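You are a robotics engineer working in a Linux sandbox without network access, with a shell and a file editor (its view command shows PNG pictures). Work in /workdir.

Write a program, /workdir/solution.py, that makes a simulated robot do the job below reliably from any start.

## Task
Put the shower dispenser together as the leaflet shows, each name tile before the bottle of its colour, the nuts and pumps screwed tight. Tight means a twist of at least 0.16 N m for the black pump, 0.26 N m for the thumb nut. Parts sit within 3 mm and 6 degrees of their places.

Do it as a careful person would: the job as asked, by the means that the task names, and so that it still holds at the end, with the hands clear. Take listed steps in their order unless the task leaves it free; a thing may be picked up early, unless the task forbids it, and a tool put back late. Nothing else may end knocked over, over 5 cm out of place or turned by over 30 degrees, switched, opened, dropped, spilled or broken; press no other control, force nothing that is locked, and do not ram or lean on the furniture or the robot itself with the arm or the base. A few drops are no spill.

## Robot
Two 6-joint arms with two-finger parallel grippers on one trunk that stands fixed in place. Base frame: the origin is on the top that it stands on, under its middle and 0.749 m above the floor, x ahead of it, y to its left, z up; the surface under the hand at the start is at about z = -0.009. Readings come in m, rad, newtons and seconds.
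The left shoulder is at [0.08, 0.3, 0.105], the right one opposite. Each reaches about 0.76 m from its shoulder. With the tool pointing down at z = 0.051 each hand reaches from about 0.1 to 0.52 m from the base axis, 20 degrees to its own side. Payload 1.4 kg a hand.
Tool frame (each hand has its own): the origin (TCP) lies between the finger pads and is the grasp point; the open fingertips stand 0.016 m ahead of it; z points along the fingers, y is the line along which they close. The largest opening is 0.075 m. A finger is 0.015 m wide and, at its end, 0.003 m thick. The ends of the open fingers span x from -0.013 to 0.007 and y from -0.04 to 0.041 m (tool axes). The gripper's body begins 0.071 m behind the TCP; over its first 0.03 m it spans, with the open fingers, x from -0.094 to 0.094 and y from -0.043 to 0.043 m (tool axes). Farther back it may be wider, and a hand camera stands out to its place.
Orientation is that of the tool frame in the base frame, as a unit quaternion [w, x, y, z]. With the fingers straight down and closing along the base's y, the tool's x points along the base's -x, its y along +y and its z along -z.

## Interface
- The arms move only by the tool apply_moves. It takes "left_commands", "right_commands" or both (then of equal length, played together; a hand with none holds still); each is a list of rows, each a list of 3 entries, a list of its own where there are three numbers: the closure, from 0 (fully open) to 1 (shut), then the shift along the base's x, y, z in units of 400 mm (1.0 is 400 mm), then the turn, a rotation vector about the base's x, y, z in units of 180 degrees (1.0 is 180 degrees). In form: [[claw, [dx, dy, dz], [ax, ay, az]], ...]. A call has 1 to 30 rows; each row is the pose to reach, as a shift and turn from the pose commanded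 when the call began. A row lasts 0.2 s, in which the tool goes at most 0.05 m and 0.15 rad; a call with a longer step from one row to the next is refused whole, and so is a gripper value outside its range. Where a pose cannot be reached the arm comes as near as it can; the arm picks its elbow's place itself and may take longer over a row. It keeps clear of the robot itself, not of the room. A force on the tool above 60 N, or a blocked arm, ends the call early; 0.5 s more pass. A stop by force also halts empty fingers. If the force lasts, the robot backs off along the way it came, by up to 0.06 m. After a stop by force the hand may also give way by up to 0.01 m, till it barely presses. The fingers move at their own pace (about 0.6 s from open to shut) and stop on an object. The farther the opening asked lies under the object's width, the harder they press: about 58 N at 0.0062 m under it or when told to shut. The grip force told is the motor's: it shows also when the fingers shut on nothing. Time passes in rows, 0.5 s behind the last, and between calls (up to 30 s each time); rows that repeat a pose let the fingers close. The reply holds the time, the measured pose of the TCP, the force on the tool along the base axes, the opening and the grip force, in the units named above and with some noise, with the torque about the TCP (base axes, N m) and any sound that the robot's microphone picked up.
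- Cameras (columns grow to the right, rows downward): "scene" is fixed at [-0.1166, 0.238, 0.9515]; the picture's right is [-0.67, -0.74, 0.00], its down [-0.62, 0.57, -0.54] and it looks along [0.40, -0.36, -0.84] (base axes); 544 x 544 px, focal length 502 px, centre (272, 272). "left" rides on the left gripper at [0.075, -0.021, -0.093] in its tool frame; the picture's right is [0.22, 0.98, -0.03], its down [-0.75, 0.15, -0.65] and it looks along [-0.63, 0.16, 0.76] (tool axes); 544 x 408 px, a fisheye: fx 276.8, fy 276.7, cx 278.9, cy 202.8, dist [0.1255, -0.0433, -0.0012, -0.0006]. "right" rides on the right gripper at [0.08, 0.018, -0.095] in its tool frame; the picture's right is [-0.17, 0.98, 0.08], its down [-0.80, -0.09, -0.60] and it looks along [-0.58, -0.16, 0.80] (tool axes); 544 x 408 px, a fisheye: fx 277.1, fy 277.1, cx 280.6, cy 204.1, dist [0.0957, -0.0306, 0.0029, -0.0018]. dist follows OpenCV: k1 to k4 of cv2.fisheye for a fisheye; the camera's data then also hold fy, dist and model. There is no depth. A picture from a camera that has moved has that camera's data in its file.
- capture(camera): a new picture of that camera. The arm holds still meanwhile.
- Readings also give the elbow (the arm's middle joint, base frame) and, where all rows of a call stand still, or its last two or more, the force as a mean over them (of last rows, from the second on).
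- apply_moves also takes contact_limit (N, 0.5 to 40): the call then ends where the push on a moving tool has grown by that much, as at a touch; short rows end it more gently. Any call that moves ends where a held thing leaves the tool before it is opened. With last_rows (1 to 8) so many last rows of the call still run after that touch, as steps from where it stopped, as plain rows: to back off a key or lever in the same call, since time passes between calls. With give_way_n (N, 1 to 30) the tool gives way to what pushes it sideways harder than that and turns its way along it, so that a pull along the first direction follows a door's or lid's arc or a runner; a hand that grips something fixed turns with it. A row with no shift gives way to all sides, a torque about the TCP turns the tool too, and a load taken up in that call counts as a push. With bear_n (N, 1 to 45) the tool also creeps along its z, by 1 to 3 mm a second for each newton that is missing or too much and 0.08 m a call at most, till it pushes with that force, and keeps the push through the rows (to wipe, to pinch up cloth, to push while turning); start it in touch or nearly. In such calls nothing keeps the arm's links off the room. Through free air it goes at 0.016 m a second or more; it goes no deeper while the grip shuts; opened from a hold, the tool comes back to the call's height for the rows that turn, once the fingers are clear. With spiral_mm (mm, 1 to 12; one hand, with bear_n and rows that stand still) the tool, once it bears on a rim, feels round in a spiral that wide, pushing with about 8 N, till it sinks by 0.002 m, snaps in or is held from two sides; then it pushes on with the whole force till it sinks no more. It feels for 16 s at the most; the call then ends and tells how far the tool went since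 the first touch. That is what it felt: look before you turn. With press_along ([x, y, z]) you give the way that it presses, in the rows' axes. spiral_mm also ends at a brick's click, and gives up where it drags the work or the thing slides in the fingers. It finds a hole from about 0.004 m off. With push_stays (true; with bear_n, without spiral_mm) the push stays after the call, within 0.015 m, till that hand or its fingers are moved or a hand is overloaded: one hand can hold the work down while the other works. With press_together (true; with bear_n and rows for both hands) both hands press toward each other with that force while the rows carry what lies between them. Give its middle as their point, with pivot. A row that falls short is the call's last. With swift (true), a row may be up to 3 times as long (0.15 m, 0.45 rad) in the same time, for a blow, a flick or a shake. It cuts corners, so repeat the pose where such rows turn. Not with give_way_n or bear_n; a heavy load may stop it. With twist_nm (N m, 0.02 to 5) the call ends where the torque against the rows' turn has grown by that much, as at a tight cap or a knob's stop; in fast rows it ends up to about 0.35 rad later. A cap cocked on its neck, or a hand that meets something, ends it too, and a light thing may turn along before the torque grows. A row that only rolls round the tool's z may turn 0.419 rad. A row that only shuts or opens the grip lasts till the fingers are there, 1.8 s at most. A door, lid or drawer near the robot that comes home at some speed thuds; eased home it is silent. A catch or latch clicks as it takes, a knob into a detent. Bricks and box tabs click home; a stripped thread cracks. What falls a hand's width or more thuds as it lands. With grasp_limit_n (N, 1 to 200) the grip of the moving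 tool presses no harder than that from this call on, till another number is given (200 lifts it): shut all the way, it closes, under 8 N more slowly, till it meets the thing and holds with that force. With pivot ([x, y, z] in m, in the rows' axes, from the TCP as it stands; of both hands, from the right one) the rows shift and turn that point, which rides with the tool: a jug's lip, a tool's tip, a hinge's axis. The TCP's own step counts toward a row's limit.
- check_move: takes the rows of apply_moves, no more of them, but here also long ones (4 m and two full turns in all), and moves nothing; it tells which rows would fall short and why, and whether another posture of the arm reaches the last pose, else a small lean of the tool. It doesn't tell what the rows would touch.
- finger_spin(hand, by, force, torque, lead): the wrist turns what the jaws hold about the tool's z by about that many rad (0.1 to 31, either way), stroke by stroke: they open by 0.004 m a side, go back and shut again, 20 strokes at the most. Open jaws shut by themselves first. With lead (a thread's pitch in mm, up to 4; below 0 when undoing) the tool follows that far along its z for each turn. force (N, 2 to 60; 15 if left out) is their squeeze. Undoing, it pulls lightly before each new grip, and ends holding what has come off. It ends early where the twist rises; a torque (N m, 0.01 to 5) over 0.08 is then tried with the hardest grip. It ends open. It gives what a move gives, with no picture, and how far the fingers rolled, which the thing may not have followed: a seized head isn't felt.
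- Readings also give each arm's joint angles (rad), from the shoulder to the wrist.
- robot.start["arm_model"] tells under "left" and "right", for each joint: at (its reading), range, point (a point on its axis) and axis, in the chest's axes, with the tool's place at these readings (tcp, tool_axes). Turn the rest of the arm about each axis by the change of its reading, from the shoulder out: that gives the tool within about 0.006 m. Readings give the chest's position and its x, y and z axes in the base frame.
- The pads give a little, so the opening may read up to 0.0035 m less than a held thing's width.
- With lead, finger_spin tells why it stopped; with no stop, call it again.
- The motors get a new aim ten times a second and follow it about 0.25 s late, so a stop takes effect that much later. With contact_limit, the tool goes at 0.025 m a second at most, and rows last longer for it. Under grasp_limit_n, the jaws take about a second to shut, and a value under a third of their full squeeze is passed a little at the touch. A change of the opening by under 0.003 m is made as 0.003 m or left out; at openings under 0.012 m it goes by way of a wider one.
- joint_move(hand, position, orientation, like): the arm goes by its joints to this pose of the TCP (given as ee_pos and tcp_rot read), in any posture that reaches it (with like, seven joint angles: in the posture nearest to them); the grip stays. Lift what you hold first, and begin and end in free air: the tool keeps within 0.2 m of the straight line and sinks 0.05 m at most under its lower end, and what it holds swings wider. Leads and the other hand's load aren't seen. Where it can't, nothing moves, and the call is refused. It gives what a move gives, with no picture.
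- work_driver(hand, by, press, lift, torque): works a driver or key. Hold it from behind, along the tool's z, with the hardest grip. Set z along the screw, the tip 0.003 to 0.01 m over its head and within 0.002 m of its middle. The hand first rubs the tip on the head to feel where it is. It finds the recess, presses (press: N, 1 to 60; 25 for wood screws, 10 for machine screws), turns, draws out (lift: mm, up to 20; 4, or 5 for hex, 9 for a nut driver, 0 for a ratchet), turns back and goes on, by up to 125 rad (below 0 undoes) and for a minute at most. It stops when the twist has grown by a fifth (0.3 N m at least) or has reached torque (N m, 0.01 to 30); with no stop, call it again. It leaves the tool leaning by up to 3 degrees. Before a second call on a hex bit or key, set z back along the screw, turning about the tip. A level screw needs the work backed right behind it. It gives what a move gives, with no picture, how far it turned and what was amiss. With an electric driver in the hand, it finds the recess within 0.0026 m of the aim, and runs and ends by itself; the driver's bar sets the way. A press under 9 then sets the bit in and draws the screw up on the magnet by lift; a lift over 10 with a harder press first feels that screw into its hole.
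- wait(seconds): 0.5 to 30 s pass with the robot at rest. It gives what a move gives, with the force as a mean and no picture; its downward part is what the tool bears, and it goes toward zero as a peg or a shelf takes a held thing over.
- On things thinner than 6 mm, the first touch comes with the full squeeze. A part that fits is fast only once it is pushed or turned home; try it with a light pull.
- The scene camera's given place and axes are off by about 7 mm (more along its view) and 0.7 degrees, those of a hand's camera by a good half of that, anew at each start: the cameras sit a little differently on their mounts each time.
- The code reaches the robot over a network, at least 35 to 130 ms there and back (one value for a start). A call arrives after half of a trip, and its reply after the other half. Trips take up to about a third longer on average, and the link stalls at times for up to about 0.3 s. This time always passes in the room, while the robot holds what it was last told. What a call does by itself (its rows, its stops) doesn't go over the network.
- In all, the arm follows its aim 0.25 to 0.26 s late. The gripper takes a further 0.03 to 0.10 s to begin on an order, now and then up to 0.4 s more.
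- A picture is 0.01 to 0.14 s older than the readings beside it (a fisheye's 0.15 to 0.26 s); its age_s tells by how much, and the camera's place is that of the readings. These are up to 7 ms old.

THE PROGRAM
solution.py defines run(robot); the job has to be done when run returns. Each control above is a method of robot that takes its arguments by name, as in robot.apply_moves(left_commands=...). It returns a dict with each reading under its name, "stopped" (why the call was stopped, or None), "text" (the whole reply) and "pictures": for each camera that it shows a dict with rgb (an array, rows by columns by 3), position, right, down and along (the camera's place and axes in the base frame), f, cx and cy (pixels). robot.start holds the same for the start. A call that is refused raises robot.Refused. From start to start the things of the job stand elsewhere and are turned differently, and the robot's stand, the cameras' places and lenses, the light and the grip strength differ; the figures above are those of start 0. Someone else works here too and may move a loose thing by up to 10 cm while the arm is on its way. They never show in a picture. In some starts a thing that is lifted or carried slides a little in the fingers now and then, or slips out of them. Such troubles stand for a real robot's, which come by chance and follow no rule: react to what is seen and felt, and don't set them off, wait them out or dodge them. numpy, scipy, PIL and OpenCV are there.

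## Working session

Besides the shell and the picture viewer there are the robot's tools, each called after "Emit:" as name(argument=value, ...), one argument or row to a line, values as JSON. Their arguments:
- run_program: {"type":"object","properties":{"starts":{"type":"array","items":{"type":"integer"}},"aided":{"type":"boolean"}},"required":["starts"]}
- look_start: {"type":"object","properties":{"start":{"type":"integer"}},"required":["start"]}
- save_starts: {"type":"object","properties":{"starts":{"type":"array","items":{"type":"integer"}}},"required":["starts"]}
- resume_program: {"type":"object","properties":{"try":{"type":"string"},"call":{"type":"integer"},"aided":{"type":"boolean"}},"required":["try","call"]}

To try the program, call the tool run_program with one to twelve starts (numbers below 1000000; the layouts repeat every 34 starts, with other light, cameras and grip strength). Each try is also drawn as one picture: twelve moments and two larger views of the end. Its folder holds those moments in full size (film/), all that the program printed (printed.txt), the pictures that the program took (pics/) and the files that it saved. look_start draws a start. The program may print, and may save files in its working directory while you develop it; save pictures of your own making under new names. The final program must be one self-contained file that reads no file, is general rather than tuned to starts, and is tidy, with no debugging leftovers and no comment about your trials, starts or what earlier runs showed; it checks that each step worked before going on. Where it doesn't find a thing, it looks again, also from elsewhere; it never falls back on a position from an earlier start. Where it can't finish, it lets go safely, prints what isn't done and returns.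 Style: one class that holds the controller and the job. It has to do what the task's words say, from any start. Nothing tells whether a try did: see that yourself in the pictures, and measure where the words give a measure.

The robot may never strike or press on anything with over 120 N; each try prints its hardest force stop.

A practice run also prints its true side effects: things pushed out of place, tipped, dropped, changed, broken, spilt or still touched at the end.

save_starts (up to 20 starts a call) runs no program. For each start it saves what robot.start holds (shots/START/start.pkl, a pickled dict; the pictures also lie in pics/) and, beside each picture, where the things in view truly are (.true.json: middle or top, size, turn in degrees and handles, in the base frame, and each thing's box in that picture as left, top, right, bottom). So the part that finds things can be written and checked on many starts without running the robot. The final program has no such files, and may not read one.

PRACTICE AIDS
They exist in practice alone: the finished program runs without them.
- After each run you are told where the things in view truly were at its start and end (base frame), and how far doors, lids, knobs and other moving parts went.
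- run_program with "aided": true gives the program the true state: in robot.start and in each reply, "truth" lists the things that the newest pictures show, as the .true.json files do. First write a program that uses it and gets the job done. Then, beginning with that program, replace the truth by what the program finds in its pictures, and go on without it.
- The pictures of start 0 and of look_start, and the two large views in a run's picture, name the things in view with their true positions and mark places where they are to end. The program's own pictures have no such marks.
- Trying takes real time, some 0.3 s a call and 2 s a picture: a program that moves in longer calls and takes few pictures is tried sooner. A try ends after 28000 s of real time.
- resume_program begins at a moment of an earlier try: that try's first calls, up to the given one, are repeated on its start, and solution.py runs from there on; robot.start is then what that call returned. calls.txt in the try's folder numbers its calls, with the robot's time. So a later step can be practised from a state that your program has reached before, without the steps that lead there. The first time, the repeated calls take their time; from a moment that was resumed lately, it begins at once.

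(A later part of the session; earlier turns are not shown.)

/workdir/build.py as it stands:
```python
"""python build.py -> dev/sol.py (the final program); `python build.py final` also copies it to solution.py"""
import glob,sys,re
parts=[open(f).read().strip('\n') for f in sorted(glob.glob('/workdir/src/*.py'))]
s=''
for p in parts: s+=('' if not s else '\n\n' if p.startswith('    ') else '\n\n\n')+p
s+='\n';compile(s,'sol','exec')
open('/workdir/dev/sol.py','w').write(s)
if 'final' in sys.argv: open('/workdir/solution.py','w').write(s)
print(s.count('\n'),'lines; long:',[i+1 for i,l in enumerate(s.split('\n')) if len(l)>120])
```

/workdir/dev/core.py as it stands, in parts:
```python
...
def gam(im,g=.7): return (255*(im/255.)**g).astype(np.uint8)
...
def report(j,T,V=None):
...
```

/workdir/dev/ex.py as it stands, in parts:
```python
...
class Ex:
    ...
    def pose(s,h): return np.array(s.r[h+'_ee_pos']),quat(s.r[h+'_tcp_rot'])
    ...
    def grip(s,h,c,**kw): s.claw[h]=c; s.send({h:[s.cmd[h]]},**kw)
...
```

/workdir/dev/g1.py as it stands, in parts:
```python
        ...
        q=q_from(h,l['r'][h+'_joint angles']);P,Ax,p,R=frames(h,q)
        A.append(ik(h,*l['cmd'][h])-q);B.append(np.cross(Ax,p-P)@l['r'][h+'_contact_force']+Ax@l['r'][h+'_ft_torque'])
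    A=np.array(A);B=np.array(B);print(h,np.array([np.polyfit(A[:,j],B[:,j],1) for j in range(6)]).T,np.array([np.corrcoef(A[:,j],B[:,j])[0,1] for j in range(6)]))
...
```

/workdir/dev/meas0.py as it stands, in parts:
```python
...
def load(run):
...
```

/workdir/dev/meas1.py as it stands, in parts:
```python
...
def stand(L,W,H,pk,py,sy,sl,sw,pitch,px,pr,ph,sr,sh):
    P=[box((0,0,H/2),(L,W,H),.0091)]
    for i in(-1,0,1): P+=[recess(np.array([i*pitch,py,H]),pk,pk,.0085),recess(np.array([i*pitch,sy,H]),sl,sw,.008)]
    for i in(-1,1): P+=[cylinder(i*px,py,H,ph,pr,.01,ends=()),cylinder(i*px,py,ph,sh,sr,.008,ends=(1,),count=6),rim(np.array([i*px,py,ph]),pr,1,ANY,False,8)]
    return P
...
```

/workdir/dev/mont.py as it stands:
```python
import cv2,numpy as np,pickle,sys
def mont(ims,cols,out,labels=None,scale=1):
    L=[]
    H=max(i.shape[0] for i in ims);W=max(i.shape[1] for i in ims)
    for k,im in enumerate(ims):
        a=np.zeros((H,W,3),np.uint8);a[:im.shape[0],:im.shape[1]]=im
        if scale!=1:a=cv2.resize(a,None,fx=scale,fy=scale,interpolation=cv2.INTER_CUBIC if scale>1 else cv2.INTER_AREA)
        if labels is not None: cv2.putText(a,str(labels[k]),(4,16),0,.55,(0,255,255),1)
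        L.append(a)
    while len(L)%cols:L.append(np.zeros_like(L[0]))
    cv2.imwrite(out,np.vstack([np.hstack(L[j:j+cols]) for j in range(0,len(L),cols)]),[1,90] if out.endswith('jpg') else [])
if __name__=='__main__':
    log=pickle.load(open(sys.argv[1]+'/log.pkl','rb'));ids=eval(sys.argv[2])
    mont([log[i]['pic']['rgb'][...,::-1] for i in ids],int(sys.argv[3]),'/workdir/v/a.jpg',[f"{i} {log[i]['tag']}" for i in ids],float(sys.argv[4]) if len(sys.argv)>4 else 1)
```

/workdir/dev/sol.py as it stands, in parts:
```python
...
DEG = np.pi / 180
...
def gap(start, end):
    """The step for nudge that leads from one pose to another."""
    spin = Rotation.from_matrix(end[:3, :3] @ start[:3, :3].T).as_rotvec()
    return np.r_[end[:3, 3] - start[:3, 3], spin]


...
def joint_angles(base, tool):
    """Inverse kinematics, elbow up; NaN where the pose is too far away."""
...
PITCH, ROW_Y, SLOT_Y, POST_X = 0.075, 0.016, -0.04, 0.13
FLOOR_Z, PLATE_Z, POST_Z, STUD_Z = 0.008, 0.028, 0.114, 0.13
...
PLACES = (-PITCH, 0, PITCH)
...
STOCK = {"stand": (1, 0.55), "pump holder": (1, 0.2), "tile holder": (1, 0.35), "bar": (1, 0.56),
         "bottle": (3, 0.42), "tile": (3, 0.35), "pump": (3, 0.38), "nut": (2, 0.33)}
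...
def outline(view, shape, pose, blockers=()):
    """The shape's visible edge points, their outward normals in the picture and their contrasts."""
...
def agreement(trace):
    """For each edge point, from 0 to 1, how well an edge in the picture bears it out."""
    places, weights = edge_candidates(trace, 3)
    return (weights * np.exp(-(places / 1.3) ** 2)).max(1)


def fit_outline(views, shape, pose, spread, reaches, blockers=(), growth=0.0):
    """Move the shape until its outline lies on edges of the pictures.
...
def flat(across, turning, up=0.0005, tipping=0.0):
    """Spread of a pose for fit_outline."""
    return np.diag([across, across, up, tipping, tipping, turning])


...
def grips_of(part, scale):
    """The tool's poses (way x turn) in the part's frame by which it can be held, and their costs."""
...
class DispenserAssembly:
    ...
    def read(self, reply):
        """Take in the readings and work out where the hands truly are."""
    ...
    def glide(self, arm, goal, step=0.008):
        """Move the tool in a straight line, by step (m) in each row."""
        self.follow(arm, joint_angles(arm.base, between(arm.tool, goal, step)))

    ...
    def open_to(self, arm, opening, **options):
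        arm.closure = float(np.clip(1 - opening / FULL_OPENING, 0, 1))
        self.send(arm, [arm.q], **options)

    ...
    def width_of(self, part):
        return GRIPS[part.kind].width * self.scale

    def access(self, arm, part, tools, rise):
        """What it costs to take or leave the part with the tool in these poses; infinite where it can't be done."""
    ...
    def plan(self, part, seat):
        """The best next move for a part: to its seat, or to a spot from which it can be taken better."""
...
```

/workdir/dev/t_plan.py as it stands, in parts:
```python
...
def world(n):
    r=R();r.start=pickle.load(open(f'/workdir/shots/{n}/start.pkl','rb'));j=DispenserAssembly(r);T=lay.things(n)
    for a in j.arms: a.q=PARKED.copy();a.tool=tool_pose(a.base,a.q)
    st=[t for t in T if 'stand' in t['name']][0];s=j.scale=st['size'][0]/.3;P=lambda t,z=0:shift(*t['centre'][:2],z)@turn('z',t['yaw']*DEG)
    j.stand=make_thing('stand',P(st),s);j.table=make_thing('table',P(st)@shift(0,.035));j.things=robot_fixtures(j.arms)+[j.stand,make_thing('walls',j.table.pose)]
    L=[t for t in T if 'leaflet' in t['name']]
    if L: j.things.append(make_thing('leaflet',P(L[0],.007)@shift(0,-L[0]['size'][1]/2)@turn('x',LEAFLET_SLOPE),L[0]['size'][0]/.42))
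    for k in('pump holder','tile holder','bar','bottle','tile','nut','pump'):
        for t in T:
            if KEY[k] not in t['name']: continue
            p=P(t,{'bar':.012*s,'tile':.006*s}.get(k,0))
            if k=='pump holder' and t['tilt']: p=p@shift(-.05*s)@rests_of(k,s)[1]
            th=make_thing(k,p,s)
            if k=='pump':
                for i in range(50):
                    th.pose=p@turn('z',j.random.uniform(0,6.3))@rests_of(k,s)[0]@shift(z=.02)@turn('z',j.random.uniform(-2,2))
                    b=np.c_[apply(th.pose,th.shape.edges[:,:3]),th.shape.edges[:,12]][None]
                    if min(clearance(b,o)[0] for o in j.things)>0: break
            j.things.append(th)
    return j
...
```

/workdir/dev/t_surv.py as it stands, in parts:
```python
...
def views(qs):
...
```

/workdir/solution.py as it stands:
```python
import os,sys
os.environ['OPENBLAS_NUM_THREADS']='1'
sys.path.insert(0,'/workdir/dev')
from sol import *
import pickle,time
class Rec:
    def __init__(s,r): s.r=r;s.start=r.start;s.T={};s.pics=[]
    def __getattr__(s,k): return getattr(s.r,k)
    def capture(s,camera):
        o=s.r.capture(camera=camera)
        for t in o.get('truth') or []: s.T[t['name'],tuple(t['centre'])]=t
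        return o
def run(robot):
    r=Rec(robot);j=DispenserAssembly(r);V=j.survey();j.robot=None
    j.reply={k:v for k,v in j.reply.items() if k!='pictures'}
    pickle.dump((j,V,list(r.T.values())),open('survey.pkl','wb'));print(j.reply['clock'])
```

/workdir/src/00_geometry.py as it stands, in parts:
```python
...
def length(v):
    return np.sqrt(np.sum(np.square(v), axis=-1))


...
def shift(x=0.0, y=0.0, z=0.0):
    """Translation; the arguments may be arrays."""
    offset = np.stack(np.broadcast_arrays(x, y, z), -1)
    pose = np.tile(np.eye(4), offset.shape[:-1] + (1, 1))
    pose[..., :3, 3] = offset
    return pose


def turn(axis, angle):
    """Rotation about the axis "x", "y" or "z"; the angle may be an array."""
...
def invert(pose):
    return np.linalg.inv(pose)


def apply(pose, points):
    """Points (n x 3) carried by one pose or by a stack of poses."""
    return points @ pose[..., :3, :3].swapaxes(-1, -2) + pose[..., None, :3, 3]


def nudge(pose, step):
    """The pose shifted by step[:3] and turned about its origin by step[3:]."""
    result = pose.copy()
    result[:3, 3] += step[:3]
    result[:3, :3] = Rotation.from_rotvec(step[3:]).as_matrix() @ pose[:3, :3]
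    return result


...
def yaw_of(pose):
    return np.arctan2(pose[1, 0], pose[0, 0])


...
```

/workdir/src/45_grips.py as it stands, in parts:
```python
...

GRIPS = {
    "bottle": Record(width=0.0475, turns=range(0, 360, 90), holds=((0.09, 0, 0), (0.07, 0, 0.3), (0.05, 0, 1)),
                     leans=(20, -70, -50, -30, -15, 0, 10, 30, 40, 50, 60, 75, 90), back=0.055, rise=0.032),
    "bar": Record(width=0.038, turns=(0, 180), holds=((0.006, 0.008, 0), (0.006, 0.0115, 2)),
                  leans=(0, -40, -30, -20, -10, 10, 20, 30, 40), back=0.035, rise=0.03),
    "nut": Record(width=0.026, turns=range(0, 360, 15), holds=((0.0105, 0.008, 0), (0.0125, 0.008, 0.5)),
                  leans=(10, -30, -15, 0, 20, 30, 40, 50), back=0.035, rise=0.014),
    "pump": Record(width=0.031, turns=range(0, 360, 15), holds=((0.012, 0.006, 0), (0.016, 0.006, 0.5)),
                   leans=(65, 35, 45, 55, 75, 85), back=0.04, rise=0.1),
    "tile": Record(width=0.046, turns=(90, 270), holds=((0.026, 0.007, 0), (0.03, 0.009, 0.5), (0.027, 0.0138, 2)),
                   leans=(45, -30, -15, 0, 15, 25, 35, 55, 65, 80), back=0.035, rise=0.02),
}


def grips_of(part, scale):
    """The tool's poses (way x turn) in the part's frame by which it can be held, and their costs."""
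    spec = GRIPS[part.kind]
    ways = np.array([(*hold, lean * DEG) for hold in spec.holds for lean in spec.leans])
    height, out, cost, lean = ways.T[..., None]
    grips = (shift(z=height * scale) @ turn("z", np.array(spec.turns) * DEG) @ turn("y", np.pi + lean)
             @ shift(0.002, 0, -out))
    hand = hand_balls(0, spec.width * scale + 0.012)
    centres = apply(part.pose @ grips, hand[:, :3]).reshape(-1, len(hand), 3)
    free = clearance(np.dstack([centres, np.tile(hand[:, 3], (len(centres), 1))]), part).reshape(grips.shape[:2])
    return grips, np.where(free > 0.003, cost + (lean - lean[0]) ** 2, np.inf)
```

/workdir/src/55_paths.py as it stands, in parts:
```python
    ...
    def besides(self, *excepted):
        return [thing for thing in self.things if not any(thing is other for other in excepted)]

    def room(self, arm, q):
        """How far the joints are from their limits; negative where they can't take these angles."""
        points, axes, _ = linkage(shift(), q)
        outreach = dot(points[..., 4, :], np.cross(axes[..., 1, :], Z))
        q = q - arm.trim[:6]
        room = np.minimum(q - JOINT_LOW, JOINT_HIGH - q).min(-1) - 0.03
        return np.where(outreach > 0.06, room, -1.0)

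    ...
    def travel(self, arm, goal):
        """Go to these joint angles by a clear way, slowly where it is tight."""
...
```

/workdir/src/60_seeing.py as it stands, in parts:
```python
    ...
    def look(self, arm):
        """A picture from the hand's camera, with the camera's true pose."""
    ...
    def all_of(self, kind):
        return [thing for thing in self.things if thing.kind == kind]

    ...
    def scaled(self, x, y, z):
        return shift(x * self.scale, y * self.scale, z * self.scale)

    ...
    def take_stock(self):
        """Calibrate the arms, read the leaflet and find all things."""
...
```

```bash
cd /workdir/dev && cat > t_plan2.py <<'E'
from t_plan import *
GRIPS['tile'].leans=(45,-60,-45,-30,-15,0,15,25,30,35,55,65,80)
for n in map(int,sys.argv[1:]):
    j=world(n)
    for k,seats in(('bottle',[(x,ROW_Y,FLOOR_Z) for x in PLACES]),('bar',[(0,ROW_Y,POST_Z)]),('nut',[(x,ROW_Y,.12) for x in(-POST_X,POST_X)]),('pump',[(x,ROW_Y,.128) for x in PLACES]),('tile',[(x,SLOT_Y,.018) for x in PLACES])):
        for i,(part,seat) in enumerate(zip(j.all_of(k),seats)):
            S=j.stand.pose@j.scaled(*seat)
            if k in('pump','tile') and i!=1:
                G,lk=grips_of(part,j.scale);nl=len(GRIPS[k].leans)
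                print(n,k,S[:2,3],GRIPS[k].leans,'self',np.isfinite(lk).sum(1)[:nl])
                for a in j.arms:
                    tk=np.isfinite(j.access(a,part,part.pose@G,.025)+lk).sum(1)[:nl];lv=np.isfinite(j.access(a,part,S@G,GRIPS[k].rise*j.scale)).sum(1)[:nl];ik=(j.room(a,joint_angles(a.base,S@G))>0).sum(1)[:nl]
                    if tk.any() or ik.any():print('  ',a.name,'take',tk,'ik',ik,'leave',lv)
            part.pose=S@turn('z',-np.pi/2*(k=='pump'))
E
python t_plan2.py 0 1
```

```text
0 pump [ 0.34  -0.154] (65, 35, 45, 55, 75, 85) self [24 18 18 24 24 24]
   left take [0 0 0 0 0 0] ik [1 2 2 2 0 0] leave [1 0 0 0 0 0]
   right take [0 0 0 0 0 0] ik [4 6 5 5 4 1] leave [0 1 1 1 0 0]
0 pump [ 0.346 -0.316] (65, 35, 45, 55, 75, 85) self [24 18 18 24 24 24]
   right take [0 0 0 0 0 0] ik [4 6 6 5 3 2] leave [0 1 0 0 0 0]
0 tile [ 0.28  -0.157] (45, -60, -45, -30, -15, 0, 15, 25, 30, 35, 55, 65, 80) self [2 2 2 2 2 2 2 2 2 2 2 2 2]
   left take [0 0 1 1 1 1 1 1 0 0 0 0 0] ik [1 1 1 1 1 1 1 1 1 1 1 1 1] leave [1 1 1 0 0 0 0 0 0 1 0 0 0]
   right take [0 0 1 1 0 0 1 1 1 1 0 0 0] ik [0 1 1 1 1 1 1 1 1 0 0 0 0] leave [0 1 1 0 0 0 0 0 0 0 0 0 0]
0 tile [ 0.286 -0.318] (45, -60, -45, -30, -15, 0, 15, 25, 30, 35, 55, 65, 80) self [2 2 2 2 2 2 2 2 2 2 2 2 2]
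   left take [1 0 1 1 1 1 2 1 1 1 0 0 0] ik [0 0 0 0 0 0 0 0 0 0 0 0 0] leave [0 0 0 0 0 0 0 0 0 0 0 0 0]
   right take [1 0 1 1 1 2 2 1 1 1 0 0 0] ik [0 1 1 1 1 1 1 1 1 0 0 0 0] leave [0 0 0 0 0 0 0 0 0 0 0 0 0]
1 pump [0.305 0.079] (65, 35, 45, 55, 75, 85) self [24 18 18 20 24 24]
   left take [0 0 0 0 0 0] ik [4 6 6 5 4 0] leave [1 2 2 2 1 0]
   right take [0 0 0 0 0 0] ik [3 4 4 4 2 0] leave [1 0 1 1 0 0]
1 pump [ 0.289 -0.072] (65, 35, 45, 55, 75, 85) self [24 18 18 20 24 24]
   left take [0 0 0 0 0 0] ik [2 4 4 2 2 1] leave [0 0 0 1 0 0]
   right take [0 0 0 0 0 0] ik [4 6 6 5 4 0] leave [1 2 1 1 0 0]
1 tile [0.249 0.085] (45, -60, -45, -30, -15, 0, 15, 25, 30, 35, 55, 65, 80) self [2 2 2 2 2 2 2 2 2 2 2 2 2]
   left take [1 0 1 1 1 1 1 1 0 1 0 0 0] ik [1 1 1 1 1 1 1 1 1 1 1 1 0] leave [1 1 1 0 0 0 0 0 0 0 0 0 0]
   right take [0 0 0 0 0 0 0 0 0 0 0 0 0] ik [1 1 1 1 2 2 2 1 1 1 1 1 1] leave [1 1 1 0 0 0 0 0 0 1 1 0 0]
1 tile [ 0.233 -0.066] (45, -60, -45, -30, -15, 0, 15, 25, 30, 35, 55, 65, 80) self [2 2 2 2 2 2 2 2 2 2 2 2 2]
   left take [1 0 1 1 1 1 1 2 1 1 0 0 0] ik [1 1 1 1 1 1 2 1 1 1 1 1 1] leave [1 1 1 0 0 0 0 0 0 1 0 0 0]
   right take [0 0 0 0 0 0 0 0 0 0 0 0 0] ik [1 1 1 1 1 2 2 2 2 2 1 1 1] leave [0 0 1 0 0 0 0 0 0 1 0 0 0]
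```

```bash
cd /workdir && python - <<'E'
p='/workdir/src/45_grips.py';s=open(p).read()
a=s.index('GRIPS = {');b=s.index('def grips_of')
s=s[:a]+'''GRIPS = {
    "bottle": Record(width=0.0475, turns=range(0, 360, 90), holds=((0.09, 0, 0), (0.07, 0, 0), (0.05, 0, 0.5)),
                     leans=(0, -70, -55, -40, -30, -20, -10, 15, 30, 45, 60, 80), back=0.055, rise=0.032),
    "bar": Record(width=0.038, turns=(0, 180), holds=((0.006, 0.008, 0), (0.006, 0.0115, 2)),
                  leans=(0, -40, -30, -20, -10, 10, 20, 30, 40), back=0.035, rise=0.025),
    "nut": Record(width=0.026, turns=range(0, 360, 15), holds=((0.0105, 0.008, 0), (0.0125, 0.008, 0.5)),
                  leans=(0, -50, -40, -30, -20, -10, 10, 20, 35), back=0.035, rise=0.014),
    "pump": Record(width=0.031, turns=range(0, 360, 12), holds=((0.011, 0.006, 0), (0.014, 0.009, 0.7)),
                   leans=(-60, -84, -72, -48, 48, 60, 72, 84), back=0.04, rise=0.105),
    "tile": Record(width=0.046, turns=(90, 270), holds=((0.026, 0.007, 0), (0.03, 0.009, 0.5), (0.027, 0.0138, 2)),
                   leans=(-35, -75, -60, -45, -25, -15, 0, 15, 35, 45, 55, 70), back=0.035, rise=0.02),
}


'''+s[b:]
s=s.replace('''    return grips, np.where(free > 0.003, cost + (lean - lean[0]) ** 2, np.inf)''','''    out_of_sight = 60 * np.maximum(-height * np.sin(lean) - 0.025, 0)
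    return grips, np.where(free > 0.003, cost + out_of_sight + (np.abs(lean) - np.abs(lean[0])) ** 2, np.inf)''')
open(p,'w').write(s)
E
python build.py;cd dev; (python t_plan.py 0 1 2 3 4 5 6 41 $(seq 8 16) > a.txt & python t_plan.py $(seq 17 33) > b.txt; wait; cat a.txt b.txt | sed 's/|bar.*|pum/|pum/')
```

```text
1244 lines; long: []
 0 |bot l2/-30 r2/15 r2/-10 |pum linf/-60 r4/-84 linf/-60 |til l2/-45 r2/-45 linf/-35 2s
 1 |bot l1/-20 r2/-20 l2/-10 |pum r3/60 r2/-84 linf/-60 |til l2/-45 l6*/-15 l2/-45 12s
 2 |bot l1/-20 r2/-20 l3/45 |pum linf/-60 r3/60 r4/60 |til l2/-45 l3/-45 l3/-45 1s
 3 |bot l1/-20 l2/-20 r1/-20 |pum r9*/72 r2/-72 linf/-60 |til l6*/15 l2/-45 l3/-45 3s
 4 |bot l2/-20 l2/-0 l1/-10 |pum l2/-84 linf/-60 linf/-60 |til l3/-45 l2/-45 l2/-45 1s
 5 |bot l1/-20 l1/-0 l4/-40 |pum linf/-60 linf/-60 l2/-72 |til l2/-45 l2/-45 l2/-45 1s
 6 |bot l1/-20 l1/-10 l2/-10 |pum linf/-60 r7*/72 r3/60 |til l6*/-15 l6*/-0 l4/-45 5s
41 |bot l1/-20 l2/-10 l6/-55 |pum linf/-60 linf/-60 r7*/72 |til l2/-45 l2/-45 l2/-45 2s
 8 |bot r2/30 r3/-20 r6/-40 |pum r3/60 linf/-60 r2/-84 |til r2/-45 r2/-45 r3/-45 1s
 9 |bot r1/-20 r4/-40 r2/-10 |pum r3/60 r3/60 r5/60 |til r2/-45 l3/-45 l6*/15 2s
10 |bot l2/-20 l2/-20 l2/-10 |pum linf/-60 l3/-84 linf/-60 |til linf/-35 l2/-45 l2/-45 2s
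11 |bot r2/-20 r2/-10 r2/-20 |pum linf/-60 linf/-60 r3/-84 |til r2/-45 r6*/-25 r3/-45 2s
12 |bot l1/-10 l1/-10 l2/-20 |pum linf/-60 r4/-72 linf/-60 |til l3/-45 l6/35 2s
13 |bot l1/-20 r2/-10 r2/-0 |pum linf/-60 linf/-60 linf/-60 |til r2/-45 l2/-45 l6*/-25 13s
14 |bot r2/-30 r2/-20 r1/-10 |pum r2/-84 r3/-72 r2/-72 |til r3/-45 r2/-45 linf/-35 2s
15 |bot l2/-20 l4/-40 r2/-20 |pum linf/-60 r7*/84 |til l2/-45 l3/-45 l5*/-25 3s
16 |bot l1/-10 l1/-10 l1/-10 |pum l7*/84 linf/-60 linf/-60 |til l2/-45 l2/-45 l3/35 2s
17 |bot l1/-20 r2/-20 r2/15 |pum r4/60 r2/-72 r6/-84 |til l2/-45 r2/-45 linf/-35 2s
18 |bot r1/-20 r2/-20 r4/-40 |pum l4/60 r3/-72 r3/-72 |til l2/-45 l2/-45 r2/-45 1s
19 |bot l1/-0 l2/-20 l1/-10 |pum l3/60 linf/-60 l4/60 |til linf/-35 linf/-35 l2/-45 4s
20 |bot l1/-20 l2/-10 l1/-10 |pum linf/-60 linf/-60 r3/-84 |til l3/-45 l2/-45 l5*/-25 13s
21 |bot l1/-20 l1/-10 l1/-10 |pum r3/-84 r9*/84 linf/-60 |til l4/-45 l4/-45 l3/-45 11s
22 |bot l2/-30 r2/-0 r2/-10 |pum linf/-60 r6*/72 linf/-60 |til l3/35 r3/-45 r3/-45 2s
23 |bot l1/-20 r1/-10 r4/-40 |pum linf/-60 r3/-84 linf/-60 |til l2/-45 l3/-45 r2/-45 1s
24 |bot r1/-20 r2/-20 r2/-20 |pum linf/-60 r2/-84 linf/-60 |til r2/-45 r2/-45 1s
25 |bot l1/-10 l2/-10 l2/-10 |pum linf/-60 linf/-60 linf/-60 |til l2/-45 l2/-45 l6*/15 2s
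26 |bot r1/-20 r5/-40 r2/-10 |pum linf/-60 linf/-60 r3/-84 |til r13*/-15 linf/-35 r3/-45 3s
27 |bot l1/-20 l1/-10 l2/-10 |pum linf/-60 r4/60 linf/-60 |til l6*/35 l2/-45 l6*/15 3s
28 |bot r1/-20 r2/15 r1/-0 |pum r7*/84 linf/-60 r3/-84 |til l2/-45 l3/-45 l6*/-25 12s
29 |bot l1/-20 l2/-10 l2/-20 |pum linf/-60 r8*/84 r1/-72 |til l6*/-0 l6*/-0 l2/-45 4s
30 |bot l1/-10 l1/-10 l2/-10 |pum linf/-60 linf/-60 linf/-60 |til l6*/-15 l3/-45 l6*/-0 3s
31 |bot r2/-20 l4/45 r5/-40 |pum r3/60 linf/-60 linf/-60 |til r2/-45 l5*/-25 r6/-35 2s
32 |bot l1/-20 l2/-10 r1/-20 |pum linf/-60 linf/-60 r7*/84 |til l6*/-15 l6*/-25 l2/-45 4s
33 |bot l1/-20 l2/-10 r6/-55 |pum linf/-60 r5/-84 r5*/84 |til l3/-45 l2/-45 l2/-45 2s
```

```bash
cd /workdir && head -c 700 runs/010_start34/calls.txt; ls runs/010_start34 runs/010_start34/pics | head -20; du -sh runs; df -h . | tail -1
sed -i 's/holds=((0.011, 0.006, 0), (0.014, 0.009, 0.7))/holds=((0.011, 0.007, 0), (0.014, 0.01, 0.7))/' src/45_grips.py
sed -i 's/@rests_of(k,s)\[0\]@shift(z=.02)@/@shift(-.02)@rests_of(k,s)[0]@/' dev/t_plan.py
cat > src/70_handling.py <<'E'
    # ------------------------------------------------------------ handling

    def take(self, move):
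        """Grip the part after a close look at it, and lift it."""
        arm, part, back = move.arm, move.part, shift(z=-GRIPS[move.part.kind].back)
        self.open_to(arm, self.width_of(part) + 0.014)
        self.travel(arm, joint_angles(arm.base, part.pose @ move.grip @ back))
        if self.refit([self.look(arm)], part, (0.008, 0.004, 0.002)) < 0.7 * STOCK[part.kind][1]:
            raise RuntimeError("the %s is not where it was" % part.kind)
        goal = part.pose @ move.grip
        self.settle(arm, goal @ back, 0.003)
        self.glide(arm, goal)
        self.settle(arm, goal)
        slack = gap(invert(move.grip), invert(arm.tool) @ part.pose) * [1, 0, 1, 0, 1, 0]
        self.open_to(arm, 0)
        arm.part, arm.grasp = part, invert(nudge(invert(move.grip), slack))
        self.check_grip(arm)
        self.glide(arm, shift(z=0.025) @ goal)

    def check_grip(self, arm):
        if not -0.005 < arm.opening - self.width_of(arm.part) < 0.003:
            raise RuntimeError("the %s is not in the fingers as it should be" % arm.part.kind)

    def let_go(self, arm):
        part, arm.part = arm.part, None
        self.open_to(arm, self.width_of(part) + 0.012)
        self.glide(arm, arm.tool @ shift(z=-GRIPS[part.kind].back))

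    def see_held(self, arm, view):
        """Correct how the part lies in the fingers, and say what share of its outline is there."""
        part, axes = arm.part, arm.tool[:3, :3]
        spread = np.kron(np.eye(2), axes)
        spread[:3, 3:] = np.cross(axes.T, part.pose[:3, 3] - arm.tool[:3, 3]).T
        fit = fit_outline([view], part.shape, part.pose, spread * [0.001, 0.0004, 0.001, 0.005, 0.02, 0.005],
                          (0.004, 0.002, 0.001), self.besides(part))
        part.pose, arm.grasp = fit.pose, invert(fit.pose) @ arm.tool
        return fit.share

    def see_stand(self, view):
        """Correct the stand's pose to how this hand sees it, and say what share of its outline is there."""
        level = shift(*self.stand.pose[:2, 3]) @ turn("z", yaw_of(self.stand.pose))
        fit = fit_outline([view], self.stand.shape, level, flat(0.002, 0.01, 0.001, 0.002),
                          (0.006, 0.003, 0.002, 0.001), self.besides(self.stand))
        self.stand.pose = fit.pose
        for thing in self.things:
            if thing.seat is not None:
                thing.pose = fit.pose @ thing.seat
        return fit.share

    def line_up(self, arm, seat):
        """Bring the part over its seat by sight; gives the seat, turned to suit the grip."""
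        part, spec = arm.part, GRIPS[arm.part.kind]
        seats, rise = seat @ turn("z", np.array(spec.turns) * DEG - spec.turns[0] * DEG), spec.rise * self.scale
        seat = seats[self.access(arm, part, self.stand.pose @ seats @ arm.grasp, rise).argmin()]
        self.travel(arm, joint_angles(arm.base, self.stand.pose @ seat @ shift(z=rise) @ arm.grasp))
        for height in (rise - 0.005, rise - 0.008):
            self.check_grip(arm)
            view = self.look(arm)
            self.see_held(arm, view)
            self.see_stand(view)
            self.settle(arm, self.stand.pose @ seat @ shift(z=height) @ arm.grasp, 0.0007, invert(arm.grasp)[:3, 3])
        return seat
E
cat > dev/harness.py <<'E'
from core import *
import traceback
class Rec:
    """robot proxy: counts calls, logs them to log.txt, keeps truth"""
    def __init__(s,r,n=0): s.r=r;s.start=r.start;s.Refused=r.Refused;s.n=n;s.T={};s.f=open('log.txt','a',buffering=1);s.note(r.start);s.clock=0
    def note(s,o):
        for t in o.get('truth') or []:
            for k in list(s.T):
                if k[0]==t['name'] and (t['name'] not in('black pump','thumb nut') or length(np.array(k[1])-t['centre'])<.02): del s.T[k]
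        for t in o.get('truth') or []: s.T[t['name'],tuple(t['centre'])]=t
        if 'truth' in o: s.now=o['truth']
    def log(s,*a): print(*a,file=s.f)
    def __getattr__(s,k):
        def f(**kw):
            s.n+=1;o=getattr(s.r,k)(**kw);s.note(o);s.clock=o.get('clock',s.clock)
            x=[l for l in o.get('text','').split('\n') if l and not l.startswith(('left_','right_','clock','chest'))]
            x=[l for l in x if k!='capture' and not (l.startswith('Ran ') and len(l)<22)]
            if x: s.log('   #%d'%s.n,k,' | '.join(x)[:400])
            return o
        return f
def fmt(g): return '[%s | %s]'%(' '.join('%.1f'%x for x in g[:3]*1e3),' '.join('%.1f'%x for x in g[3:]/DEG))
class Job(DispenserAssembly):
    def log(s,*a): s.robot.log('%d t%.0f'%(s.robot.n,s.robot.clock),*a)
    def save(s,tag):
        r=s.robot;s.robot=None;s.reply={k:v for k,v in s.reply.items() if k!='pictures'}
        pickle.dump((s,r.n,r.T),open('ck_%d_%s.pkl'%(r.n,tag),'wb'));s.robot=r;s.log('CHECKPOINT',tag)
    def shot(s,view,things,tag):
        im=gam(cv2.resize(np.ascontiguousarray(view.rgb[...,::-1]),None,fx=1.5,fy=1.5,interpolation=cv2.INTER_CUBIC))
        for th in things:
            t=outline(view,th.shape,th.pose,s.besides(th))
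            for p,a in zip(t.pixels,agreement(t)): cv2.circle(im,tuple(np.round((1.5*p+.25)*4).astype(int)),4,(0,int(255*a),int(255*(1-a))),-1,cv2.LINE_AA,2)
        cv2.imwrite('o_%04d_%s.jpg'%(s.robot.n,tag),im)
    def refit(s,views,thing,*a,**k):
        p=thing.pose;r=super().refit(views,thing,*a,**k)
        if len(views)==1: s.log('refit',thing.kind,'%.2f'%r,fmt(gap(p,thing.pose)));s.shot(views[0],[thing],'refit')
        return r
    def see_held(s,arm,view,*a):
        g=invert(arm.grasp);r=super().see_held(arm,view,*a);s.log('held %.2f'%r,fmt(gap(g,invert(arm.grasp))));return r
    def see_stand(s,view,*a):
        p=s.stand.pose;r=super().see_stand(view,*a);s.log('stand %.2f'%r,fmt(gap(p,s.stand.pose)),'z %.1f'%(s.stand.pose[2,3]*1e3))
        s.shot(view,[t for t in s.things if t is s.stand or t.seat is not None or t is view.arm.part],'stand');return r
    def settle(s,arm,goal,tolerance=.001,point=0*Z):
        n=s.robot.n;P=shift(*point);g=gap(goal@P,arm.tool@P);super().settle(arm,goal,tolerance,point);s.log('settle',s.robot.n-n,fmt(g),'->',fmt(gap(goal@P,arm.tool@P)))
    def take(s,m):
        s.log('TAKE',m.part.kind,m.arm.name,'cost %.1f lean %.0f'%(m.cost,np.arcsin(m.grip[2,0])/DEG),m.part.pose[:3,3],'spot' if m.spot is not None else '');super().take(m);s.log('width %.1f of %.1f'%(m.arm.opening*1e3,s.width_of(m.part)*1e3))
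    def truth(s,*names):
        """true poses in the true stand's frame (mm), from a scene picture + both hand cameras' last truth"""
        T=list(s.robot.T.values());st=[t for t in T if 'stand' in t['name']][0];S=invert(shift(*st['centre'][:2],st['foot_top_z'][0])@turn('z',st['yaw']*DEG))
        return '; '.join('%s %s foot %.0f yaw %.0f tilt %.0f'%(t['name'],(apply(S,np.array([t['centre']]))[0]*1e3).round(),1e3*(t['foot_top_z'][0]-st['foot_top_z'][0]),t['yaw']-st['yaw'],t['tilt']) for t in s.robot.now if any(n in t['name'] for n in names) and length(apply(S,np.array([t['centre']]))[0,:2]*[1,2])<.2)+' || stand %s %s'%(st['centre'],st['yaw'])
def begin(robot,ck=None):
    if ck is None: return Job(Rec(robot))
    j,n,T=pickle.load(open(glob.glob('/workdir/runs/'+ck)[0],'rb'));j.robot=Rec(robot,n);j.robot.T=T;return j
E
cat > solution.py <<'E'
import sys
sys.path.insert(0,'/workdir/dev')
from harness import *
def run(robot):
    j=begin(robot);t0=time.process_time()
    try:
        V=j.take_stock();T=list(j.robot.T.values());st=[t for t in T if 'stand' in t['name']][0]
        print('cpu %.0f clock %.0f views %d scale err %.4f'%(time.process_time()-t0,j.robot.clock,len(V),j.scale*.3/st['size'][0]),report(j,T));j.save('stock')
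        for part,place in zip(sorted(j.all_of('bottle'),key=lambda t:t.redness),j.order):
            seat=j.scaled(PLACES[place],ROW_Y,FLOOR_Z);m=j.plan(part,j.stand.pose@seat);j.take(m);a=m.arm
            seat=j.line_up(a,seat);j.save('lined')
            goal=j.stand.pose@seat@a.grasp;j.glide(a,shift(z=-.003)@goal,.003);j.log('down',fmt(gap(goal,a.tool)),j.reply[a.name+'_contact_force'])
            v=j.look(a);j.see_held(a,v);j.see_stand(v);j.log(fmt(gap(j.stand.pose@seat,part.pose)),j.truth('bottle'))
            j.let_go(a);part.seat=seat;v=j.look(a);j.see_stand(v);j.log(j.truth('bottle'))
        j.save('bottles')
    except Exception: print(traceback.format_exc()[-700:])
E
python build.py
```

```text
1 2.8 s apply_moves
2 3.7 s apply_moves
3 6.3 s apply_moves
4 7.6 s apply_moves
5 13.7 s apply_moves
6 13.8 s capture
7 16.0 s apply_moves
8 16.1 s capture
9 18.3 s apply_moves
10 18.4 s capture
11 20.6 s apply_moves
12 20.8 s capture
13 23.0 s apply_moves
14 23.1 s capture
15 24.8 s apply_moves
16 24.8 s capture
17 27.9 s apply_moves
18 27.9 s capture
19 31.0 s apply_moves
20 31.1 s capture
21 36.1 s apply_moves
22 36.2 s capture
23 38.6 s apply_moves
24 38.7 s capture
25 41.1 s apply_moves
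26 41.2 s capture
27 46.3 s apply_moves
28 46.4 s capture
29 49.5 s apply_moves
30 49.6 s capture
31 52.6 s apply_moves
32 52.7 s capture
33 54.5 s apply_moves
34 54.6 s capture
35 56.6 s apply_moves
36 runs/010_start34:
calls.txt
film
film.png
pics
printed.txt
solution.py
survey.pkl

runs/010_start34/pics:
000_left.json
000_left.png
000_right.json
000_right.png
000_scene.json
000_scene.png
008_left.json
008_left.png
010_left.json
010_left.png
847M	runs
/dev/vda        252G  2.7G   79G   4% /
1307 lines; long: []
```

Emit:
run_program(
  starts=[0,1,3],
  aided=true,
)

```text
start 0: the program ran to its end; ended at 368 s after 197 calls; force stops 0; side effects: the hand isn't clear of dsp bottle; picture: runs/011_start0/film.png
truly, at the start (base frame, m): orange bottle middle [0.406, 0.202, 0.062], turned 49.0 degrees; orange name tile middle [0.264, 0.168, 0.015], turned -93.0 degrees; cream bottle middle [0.109, -0.017, 0.062], turned -9.0 degrees; cream name tile middle [0.26, 0.088, 0.015], turned -93.0 degrees; teal bottle middle [0.442, -0.17, 0.062], turned -24.0 degrees; teal name tile middle [0.257, 0.007, 0.015], turned 87.0 degrees; locking bar middle [0.185, -0.17, 0.007], turned 92.0 degrees; black pump middle [0.107, -0.559, 0.012], turned -120.0 degrees; black pump middle [0.198, -0.595, 0.004], turned -37.0 degrees; black pump middle [0.455, -0.367, 0.01], turned 59.0 degrees; thumb nut middle [0.085, -0.492, -0.001], turned 129.0 degrees; thumb nut middle [0.176, -0.577, -0.001], turned -165.0 degrees; dispenser stand middle [0.326, -0.236, 0.061], turned -88.0 degrees; tile holder middle [0.26, 0.088, -0.001], turned -93.0 degrees; pump holder middle [0.382, -0.567, 0.104], turned -57.0 degrees; bar rest middle [0.185, -0.17, -0.003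], turned -95.0 degrees
truly, at the end (base frame, m): orange bottle middle [0.341, -0.154, 0.07], turned 2.0 degrees; orange name tile middle [0.264, 0.168, 0.015], turned -93.0 degrees; cream bottle middle [0.447, -0.235, 0.028], turned -179.0 degrees; cream name tile middle [0.26, 0.088, 0.015], turned -93.0 degrees; teal bottle middle [0.485, -0.323, 0.016], turned 94.0 degrees; teal name tile middle [0.257, 0.007, 0.015], turned 87.0 degrees; locking bar middle [0.185, -0.17, 0.007], turned 92.0 degrees; black pump middle [0.107, -0.559, 0.012], turned -120.0 degrees; black pump middle [0.198, -0.595, 0.004], turned -37.0 degrees; black pump middle [0.455, -0.367, 0.01], turned 59.0 degrees; thumb nut middle [0.085, -0.492, -0.001], turned 129.0 degrees; thumb nut middle [0.176, -0.577, -0.001], turned -165.0 degrees; dispenser stand middle [0.326, -0.236, 0.061], turned -88.0 degrees; bar rest middle [0.185, -0.17, -0.003], turned -95.0 degrees; tile holder middle [0.26, 0.088, -0.001], turned -93.0 degrees; leaflet middle [0.626, -0.12, 0.119], turned -84.0 degrees
cpu 38 clock 229 views 50 scale err 0.9965 stand: 2 pump holder: 3 tile holder: 2 bar: 3 bottle: 2 2 2 tile: 2 3 2 pump: 3 3 3 nut: 3 2

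start 1: the program ran to its end; ended at 395 s after 199 calls; force stops 0; side effects: the hand isn't clear of dsp bottle; picture: runs/011_start1/film.png
truly, at the start (base frame, m): orange bottle middle [0.548, 0.301, 0.058], turned 127.0 degrees; orange name tile middle [0.304, 0.329, 0.014], turned 58.0 degrees; cream bottle middle [0.407, -0.017, 0.058], turned 25.0 degrees; cream name tile middle [0.264, 0.264, 0.014], turned 58.0 degrees; teal bottle middle [0.153, 0.199, 0.058], turned 147.0 degrees; teal name tile middle [0.345, 0.393, 0.014], turned 58.0 degrees; locking bar middle [0.145, -0.005, 0.008], turned 84.0 degrees; black pump middle [0.293, -0.344, 0.013], turned -178.0 degrees; black pump middle [0.34, -0.464, 0.013], turned -91.0 degrees; black pump middle [0.187, -0.368, 0.018], turned -75.0 degrees; thumb nut middle [0.152, -0.327, -0.002], turned 18.0 degrees; thumb nut middle [0.539, -0.293, -0.002], turned -42.0 degrees; pump holder middle [0.295, -0.285, 0.041], turned -57.0 degrees; tile holder middle [0.304, 0.329, -0.001], turned -122.0 degrees; dispenser stand middle [0.281, 0.005, 0.057], turned -96.0 degrees; leaflet middle [0.616, -0.016, 0.116], turned -91.0 degrees
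truly, at the end (base frame, m): orange bottle middle [0.305, 0.079, 0.066], turned -6.0 degrees; orange name tile middle [0.304, 0.329, 0.014], turned 58.0 degrees; cream bottle middle [0.296, 0.003, 0.066], turned -6.0 degrees; cream name tile middle [0.264, 0.264, 0.014], turned 58.0 degrees; teal bottle middle [0.288, -0.072, 0.066], turned 174.0 degrees; teal name tile middle [0.345, 0.393, 0.014], turned 58.0 degrees; locking bar middle [0.145, -0.005, 0.008], turned 84.0 degrees; black pump middle [0.293, -0.344, 0.013], turned -178.0 degrees; black pump middle [0.34, -0.464, 0.013], turned -91.0 degrees; black pump middle [0.187, -0.368, 0.018], turned -75.0 degrees; thumb nut middle [0.152, -0.327, -0.002], turned 18.0 degrees; thumb nut middle [0.539, -0.293, -0.002], turned -42.0 degrees; dispenser stand middle [0.281, 0.005, 0.057], turned -96.0 degrees; bar rest middle [0.149, -0.004, -0.002], turned -90.0 degrees; pump holder middle [0.295, -0.285, 0.041], turned -57.0 degrees; tile holder middle [0.304, 0.329, -0.001], turned -122.0 degrees
cpu 42 clock 268 views 54 scale err 0.9971 stand: 8 pump holder: 7 tile holder: 7 bar: 7 bottle: 8 7 8 tile: 7 8 7 pump: 8 8 7 nut: 8 7

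start 3: the program ran to its end; ended at 431 s after 213 calls; force stops 0; side effects: dsp bottle is still touched; picture: runs/011_start3/film.png
truly, at the start (base frame, m): orange bottle middle [0.253, 0.372, 0.063], turned 36.0 degrees; orange name tile middle [0.221, 0.277, 0.018], turned 84.0 degrees; cream bottle middle [0.438, 0.291, 0.063], turned -68.0 degrees; cream name tile middle [0.205, 0.12, 0.018], turned 84.0 degrees; teal bottle middle [0.45, -0.113, 0.063], turned 122.0 degrees; teal name tile middle [0.213, 0.198, 0.018], turned 84.0 degrees; locking bar middle [0.205, -0.089, 0.011], turned -87.0 degrees; black pump middle [0.319, -0.301, 0.023], turned -15.0 degrees; black pump middle [0.49, -0.322, 0.007], turned -18.0 degrees; black pump middle [0.174, -0.482, 0.022], turned 94.0 degrees; thumb nut middle [0.162, -0.357, 0.002], turned 13.0 degrees; thumb nut middle [0.142, -0.111, 0.002], turned -10.0 degrees; pump holder middle [0.363, -0.396, 0.046], turned -87.0 degrees; tile holder middle [0.213, 0.198, 0.002], turned -96.0 degrees; dispenser stand middle [0.322, -0.088, 0.062], turned -86.0 degrees; leaflet middle [0.626, -0.129, 0.123], turned -90.0 degrees
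truly, at the end (base frame, m): orange bottle middle [0.331, -0.008, 0.089], turned -86.0 degrees; orange name tile middle [0.221, 0.277, 0.018], turned 84.0 degrees; cream bottle middle [0.338, -0.087, 0.071], turned 5.0 degrees; cream name tile middle [0.205, 0.12, 0.018], turned 84.0 degrees; teal bottle middle [0.345, -0.165, 0.071], turned -176.0 degrees; teal name tile middle [0.213, 0.198, 0.018], turned 84.0 degrees; locking bar middle [0.205, -0.089, 0.011], turned -87.0 degrees; black pump middle [0.319, -0.301, 0.023], turned -15.0 degrees; black pump middle [0.49, -0.322, 0.007], turned -18.0 degrees; black pump middle [0.174, -0.482, 0.022], turned 94.0 degrees; thumb nut middle [0.162, -0.357, 0.002], turned 13.0 degrees; thumb nut middle [0.142, -0.111, 0.002], turned -10.0 degrees; dispenser stand middle [0.322, -0.088, 0.062], turned -86.0 degrees; bar rest middle [0.208, -0.091, 0.001], turned -89.0 degrees; tile holder middle [0.213, 0.198, 0.002], turned -96.0 degrees; pump holder middle [0.363, -0.396, 0.046], turned -87.0 degrees
cpu 40 clock 275 views 54 scale err 0.9987 stand: 5 pump holder: 5 tile holder: 2 bar: 4 bottle: 3 5 3 tile: 3 3 3 pump: 5 6 5 nut: 4 5
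```

```bash
cd /workdir && cut -c1-260 runs/011_start0/log.txt | grep -v '^   #' ; grep '^   #' runs/011_start0/log.txt | cut -d' ' -f5- | sed 's/[0-9]\+/N/g' | sort | uniq -c; echo; cut -c1-200 runs/011_start3/log.txt | grep -v '^   #' | tail -18; ls runs/011_start0
```

```text
108 t229 CHECKPOINT stock
108 t229 TAKE bottle right cost 1.3 lean -20 [ 0.444 -0.17   0.001] 
112 t244 refit bottle 0.74 [-0.5 1.5 -1.0 | 0.1 0.0 -0.8]
113 t245 settle 1 [-2.3 -4.5 0.9 | -0.3 0.3 0.2] -> [-0.4 -0.5 1.3 | -0.0 -0.3 -0.0]
121 t254 settle 7 [-3.4 -0.7 2.1 | 0.1 0.2 -0.0] -> [-0.1 0.1 2.3 | 0.2 -0.3 0.0]
123 t257 width 51.6 of 51.1
126 t266 held 0.56 [0.8 -0.2 0.6 | 0.2 1.4 -0.1]
126 t266 stand 0.80 [0.5 -0.8 0.0 | 0.0 -0.0 -0.1] z 0.3
133 t273 settle 7 [-2.6 3.7 0.6 | 1.7 1.1 0.5] -> [-1.6 0.3 -1.0 | 0.1 0.4 0.1]
134 t273 held 0.60 [-0.0 -0.3 -0.6 | 0.2 0.5 -0.1]
134 t273 stand 0.80 [0.3 0.3 -0.1 | 0.0 -0.0 0.1] z 0.2
139 t278 settle 5 [-2.3 0.1 2.7 | 0.6 0.6 0.0] -> [-0.4 0.4 -0.2 | 0.0 0.1 -0.0]
139 t278 CHECKPOINT lined
140 t281 down [-5.6 -1.4 19.5 | -0.5 -0.3 0.3] [0.8, 1.1, 17.3]
141 t281 held 0.58 [2.3 -0.2 -0.6 | 0.2 1.5 -0.2]
141 t281 stand 0.76 [0.3 0.5 -1.4 | 0.0 -0.0 -0.0] z -1.2
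141 t281 [-5.7 -0.4 20.5 | 1.0 0.0 0.5] teal bottle [ 81.  12. 100.] foot 28 yaw -90 tilt 2 || stand [0.326, -0.236, 0.061] -88.0
144 t284 stand 0.68 [-1.8 0.0 1.4 | -0.0 0.0 0.1] z 0.2
144 t284 teal bottle [82. 27. 94.] foot 18 yaw -89 tilt 14 || stand [0.326, -0.236, 0.061] -88.0
144 t284 TAKE bottle right cost 1.5 lean -10 [ 0.111 -0.018 -0.001] 
148 t294 refit bottle 0.75 [-0.8 -0.4 1.2 | 0.1 -0.1 -1.4]
148 t294 settle 0 [1.1 -0.7 -1.3 | -0.6 0.5 0.9] -> [1.1 -0.7 -1.3 | -0.6 0.5 0.9]
152 t299 settle 3 [0.3 -1.7 -0.3 | -0.6 0.4 0.2] -> [-0.1 -0.6 -0.7 | -0.1 0.1 0.0]
154 t302 width 51.0 of 51.1
156 t306 held 0.67 [1.1 0.7 0.9 | 0.0 0.6 0.1]
156 t306 stand 0.85 [-0.4 -0.9 -0.4 | -0.0 -0.0 -0.1] z -0.2
159 t309 settle 3 [-1.2 -0.4 3.3 | -0.9 0.1 -0.6] -> [0.0 -0.7 0.2 | -0.1 -0.0 -0.1]
160 t309 held 0.67 [0.0 -0.2 -0.1 | 0.1 0.0 -0.0]
160 t309 stand 0.86 [0.1 -0.1 0.1 | -0.0 0.0 -0.1] z -0.1
163 t312 settle 3 [0.1 -0.6 3.3 | -0.1 -0.1 0.0] -> [0.3 0.3 0.1 | 0.0 -0.1 -0.0]
163 t312 CHECKPOINT lined
164 t315 down [-4.8 -1.3 21.4 | 0.2 -1.1 -0.1] [0.6, -0.3, 18.2]
165 t315 held 0.70 [-0.3 0.1 0.0 | 0.0 -0.1 0.1]
165 t315 stand 0.79 [0.3 -0.1 -1.1 | -0.0 -0.0 -0.1] z -1.2
165 t315 [-3.4 -0.6 22.6 | 0.4 -1.1 -0.0] cream bottle [  0.  12. 102.] foot 30 yaw 90 tilt 1 || stand [0.326, -0.236, 0.061] -88.0
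168 t318 stand 0.74 [-1.2 -0.7 1.0 | 0.0 0.0 0.1] z -0.2
168 t318 cream bottle [ 1. 23. 97.] foot 23 yaw 89 tilt 9 || stand [0.326, -0.236, 0.061] -88.0
168 t318 TAKE bottle left cost 2.8 lean 45 [0.408 0.201 0.   ] 
172 t331 refit bottle 0.66 [-0.6 0.5 0.8 | 0.0 -0.2 0.1]
172 t331 settle 0 [0.3 0.7 -0.9 | -0.5 0.3 0.2] -> [0.3 0.7 -0.9 | -0.5 0.3 0.2]
173 t333 settle 0 [-0.8 -0.2 -0.0 | -0.1 0.1 0.2] -> [-0.8 -0.2 -0.0 | -0.1 0.1 0.2]
175 t336 width 51.0 of 51.1
177 t347 held 0.63 [0.4 0.3 -0.4 | -0.3 -0.2 -0.2]
177 t347 stand 0.73 [3.2 1.6 1.9 | -0.1 -0.1 0.4] z 1.7
184 t354 settle 7 [-3.9 0.5 4.6 | -0.2 0.5 -0.2] -> [-0.8 0.8 0.1 | 0.1 0.2 -0.0]
185 t354 held 0.65 [-0.2 0.3 -0.4 | -0.1 -0.0 0.0]
185 t354 stand 0.78 [-0.5 -0.2 0.2 | -0.0 -0.0 -0.1] z 1.9
192 t361 settle 7 [-0.8 0.7 3.1 | 0.1 0.2 -0.0] -> [-0.6 0.9 -1.7 | 0.2 0.1 0.0]
192 t361 CHECKPOINT lined
193 t364 down [-0.0 1.0 1.3 | -0.4 -0.0 0.0] [0.2, -0.5, 0.0]
194 t364 held 0.67 [-0.1 0.1 0.0 | -0.1 0.0 -0.0]
194 t364 stand 0.74 [0.0 0.1 -0.2 | 0.0 0.0 0.0] z 1.7
194 t364 [-0.0 0.1 1.4 | -0.5 -0.0 -0.0] orange bottle [-81.  17.  79.] foot 8 yaw 90 tilt 0 || stand [0.326, -0.236, 0.061] -88.0
197 t368 stand 0.77 [-0.3 -0.5 1.1 | -0.1 0.0 -0.0] z 2.8
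197 t368 orange bottle [-81.  18.  79.] foot 8 yaw 90 tilt 0 || stand [0.326, -0.236, 0.061] -88.0
197 t368 CHECKPOINT bottles
     47 apply_moves left joints allow a turn about the tool's z of: [N.N, -N.N]
      3 apply_moves left joints allow a turn about the tool's z of: [N.N, N.N]
     78 apply_moves right joints allow a turn about the tool's z of: [N.N, -N.N]
      4 apply_moves right joints allow a turn about the tool's z of: [N.N, N.N]

186 t395 refit bottle 0.81 [0.7 0.3 -0.6 | -0.2 -0.0 -0.4]
186 t395 settle 0 [-0.7 -0.8 0.9 | 0.6 -0.3 -0.0] -> [-0.7 -0.8 0.9 | 0.6 -0.3 -0.0]
189 t400 settle 2 [-2.9 -1.0 0.1 | -0.0 0.8 0.3] -> [0.7 0.5 0.6 | 0.2 -0.1 0.1]
191 t403 width 50.4 of 49.8
193 t409 held 0.48 [-1.8 -0.5 1.0 | 0.2 -0.9 -0.1]
193 t409 stand 0.83 [0.5 0.9 -0.6 | 0.0 0.1 -0.2] z -0.4
200 t417 settle 7 [0.1 0.6 4.1 | -0.7 0.0 0.9] -> [0.6 0.2 -1.2 | 0.0 -0.1 0.2]
201 t417 held 0.44 [0.6 0.1 -0.4 | 0.2 0.4 -0.0]
201 t417 stand 0.81 [0.9 0.4 -0.1 | -0.0 -0.0 0.1] z -0.5
208 t424 settle 7 [-0.1 0.4 2.0 | 0.4 0.1 -0.0] -> [-1.4 1.7 -2.6 | 0.3 0.2 0.1]
208 t424 CHECKPOINT lined
209 t427 down [-0.4 0.4 17.9 | -0.9 -0.9 0.0] [1.5, -0.3, 11.1]
210 t427 held 0.46 [-0.1 -0.6 -1.0 | 0.2 0.3 -0.1]
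210 t427 stand 0.82 [0.2 -0.2 -0.7 | -0.0 0.0 0.0] z -1.2
210 t427 [-0.1 -0.3 19.7 | -0.6 -0.7 -0.0] orange bottle [-78.  15.  97.] foot 26 yaw 2 tilt 4; cream bottle [ 0. 16. 77.] foot 8 yaw 91 tilt 0; teal bottle [78. 18. 77.] foot 8 yaw -90 tilt 0 || stan
213 t431 stand 0.80 [0.1 0.3 1.3 | 0.0 -0.0 0.0] z 0.1
213 t431 orange bottle [-79.  15.  95.] foot 24 yaw 0 tilt 7; cream bottle [ 0. 16. 77.] foot 8 yaw 91 tilt 0; teal bottle [78. 18. 77.] foot 8 yaw -90 tilt 0 || stand [0.322, -0.088, 0.062] -86.0
213 t431 CHECKPOINT bottles
calls.txt
ck_108_stock.pkl
ck_139_lined.pkl
ck_163_lined.pkl
ck_192_lined.pkl
ck_197_bottles.pkl
film
film.png
log.txt
o_0112_refit.jpg
o_0126_stand.jpg
o_0134_stand.jpg
o_0141_stand.jpg
o_0144_stand.jpg
o_0148_refit.jpg
o_0156_stand.jpg
o_0160_stand.jpg
o_0165_stand.jpg
o_0168_stand.jpg
o_0172_refit.jpg
o_0177_stand.jpg
o_0185_stand.jpg
o_0194_stand.jpg
o_0197_stand.jpg
pics
printed.txt
solution.py
```

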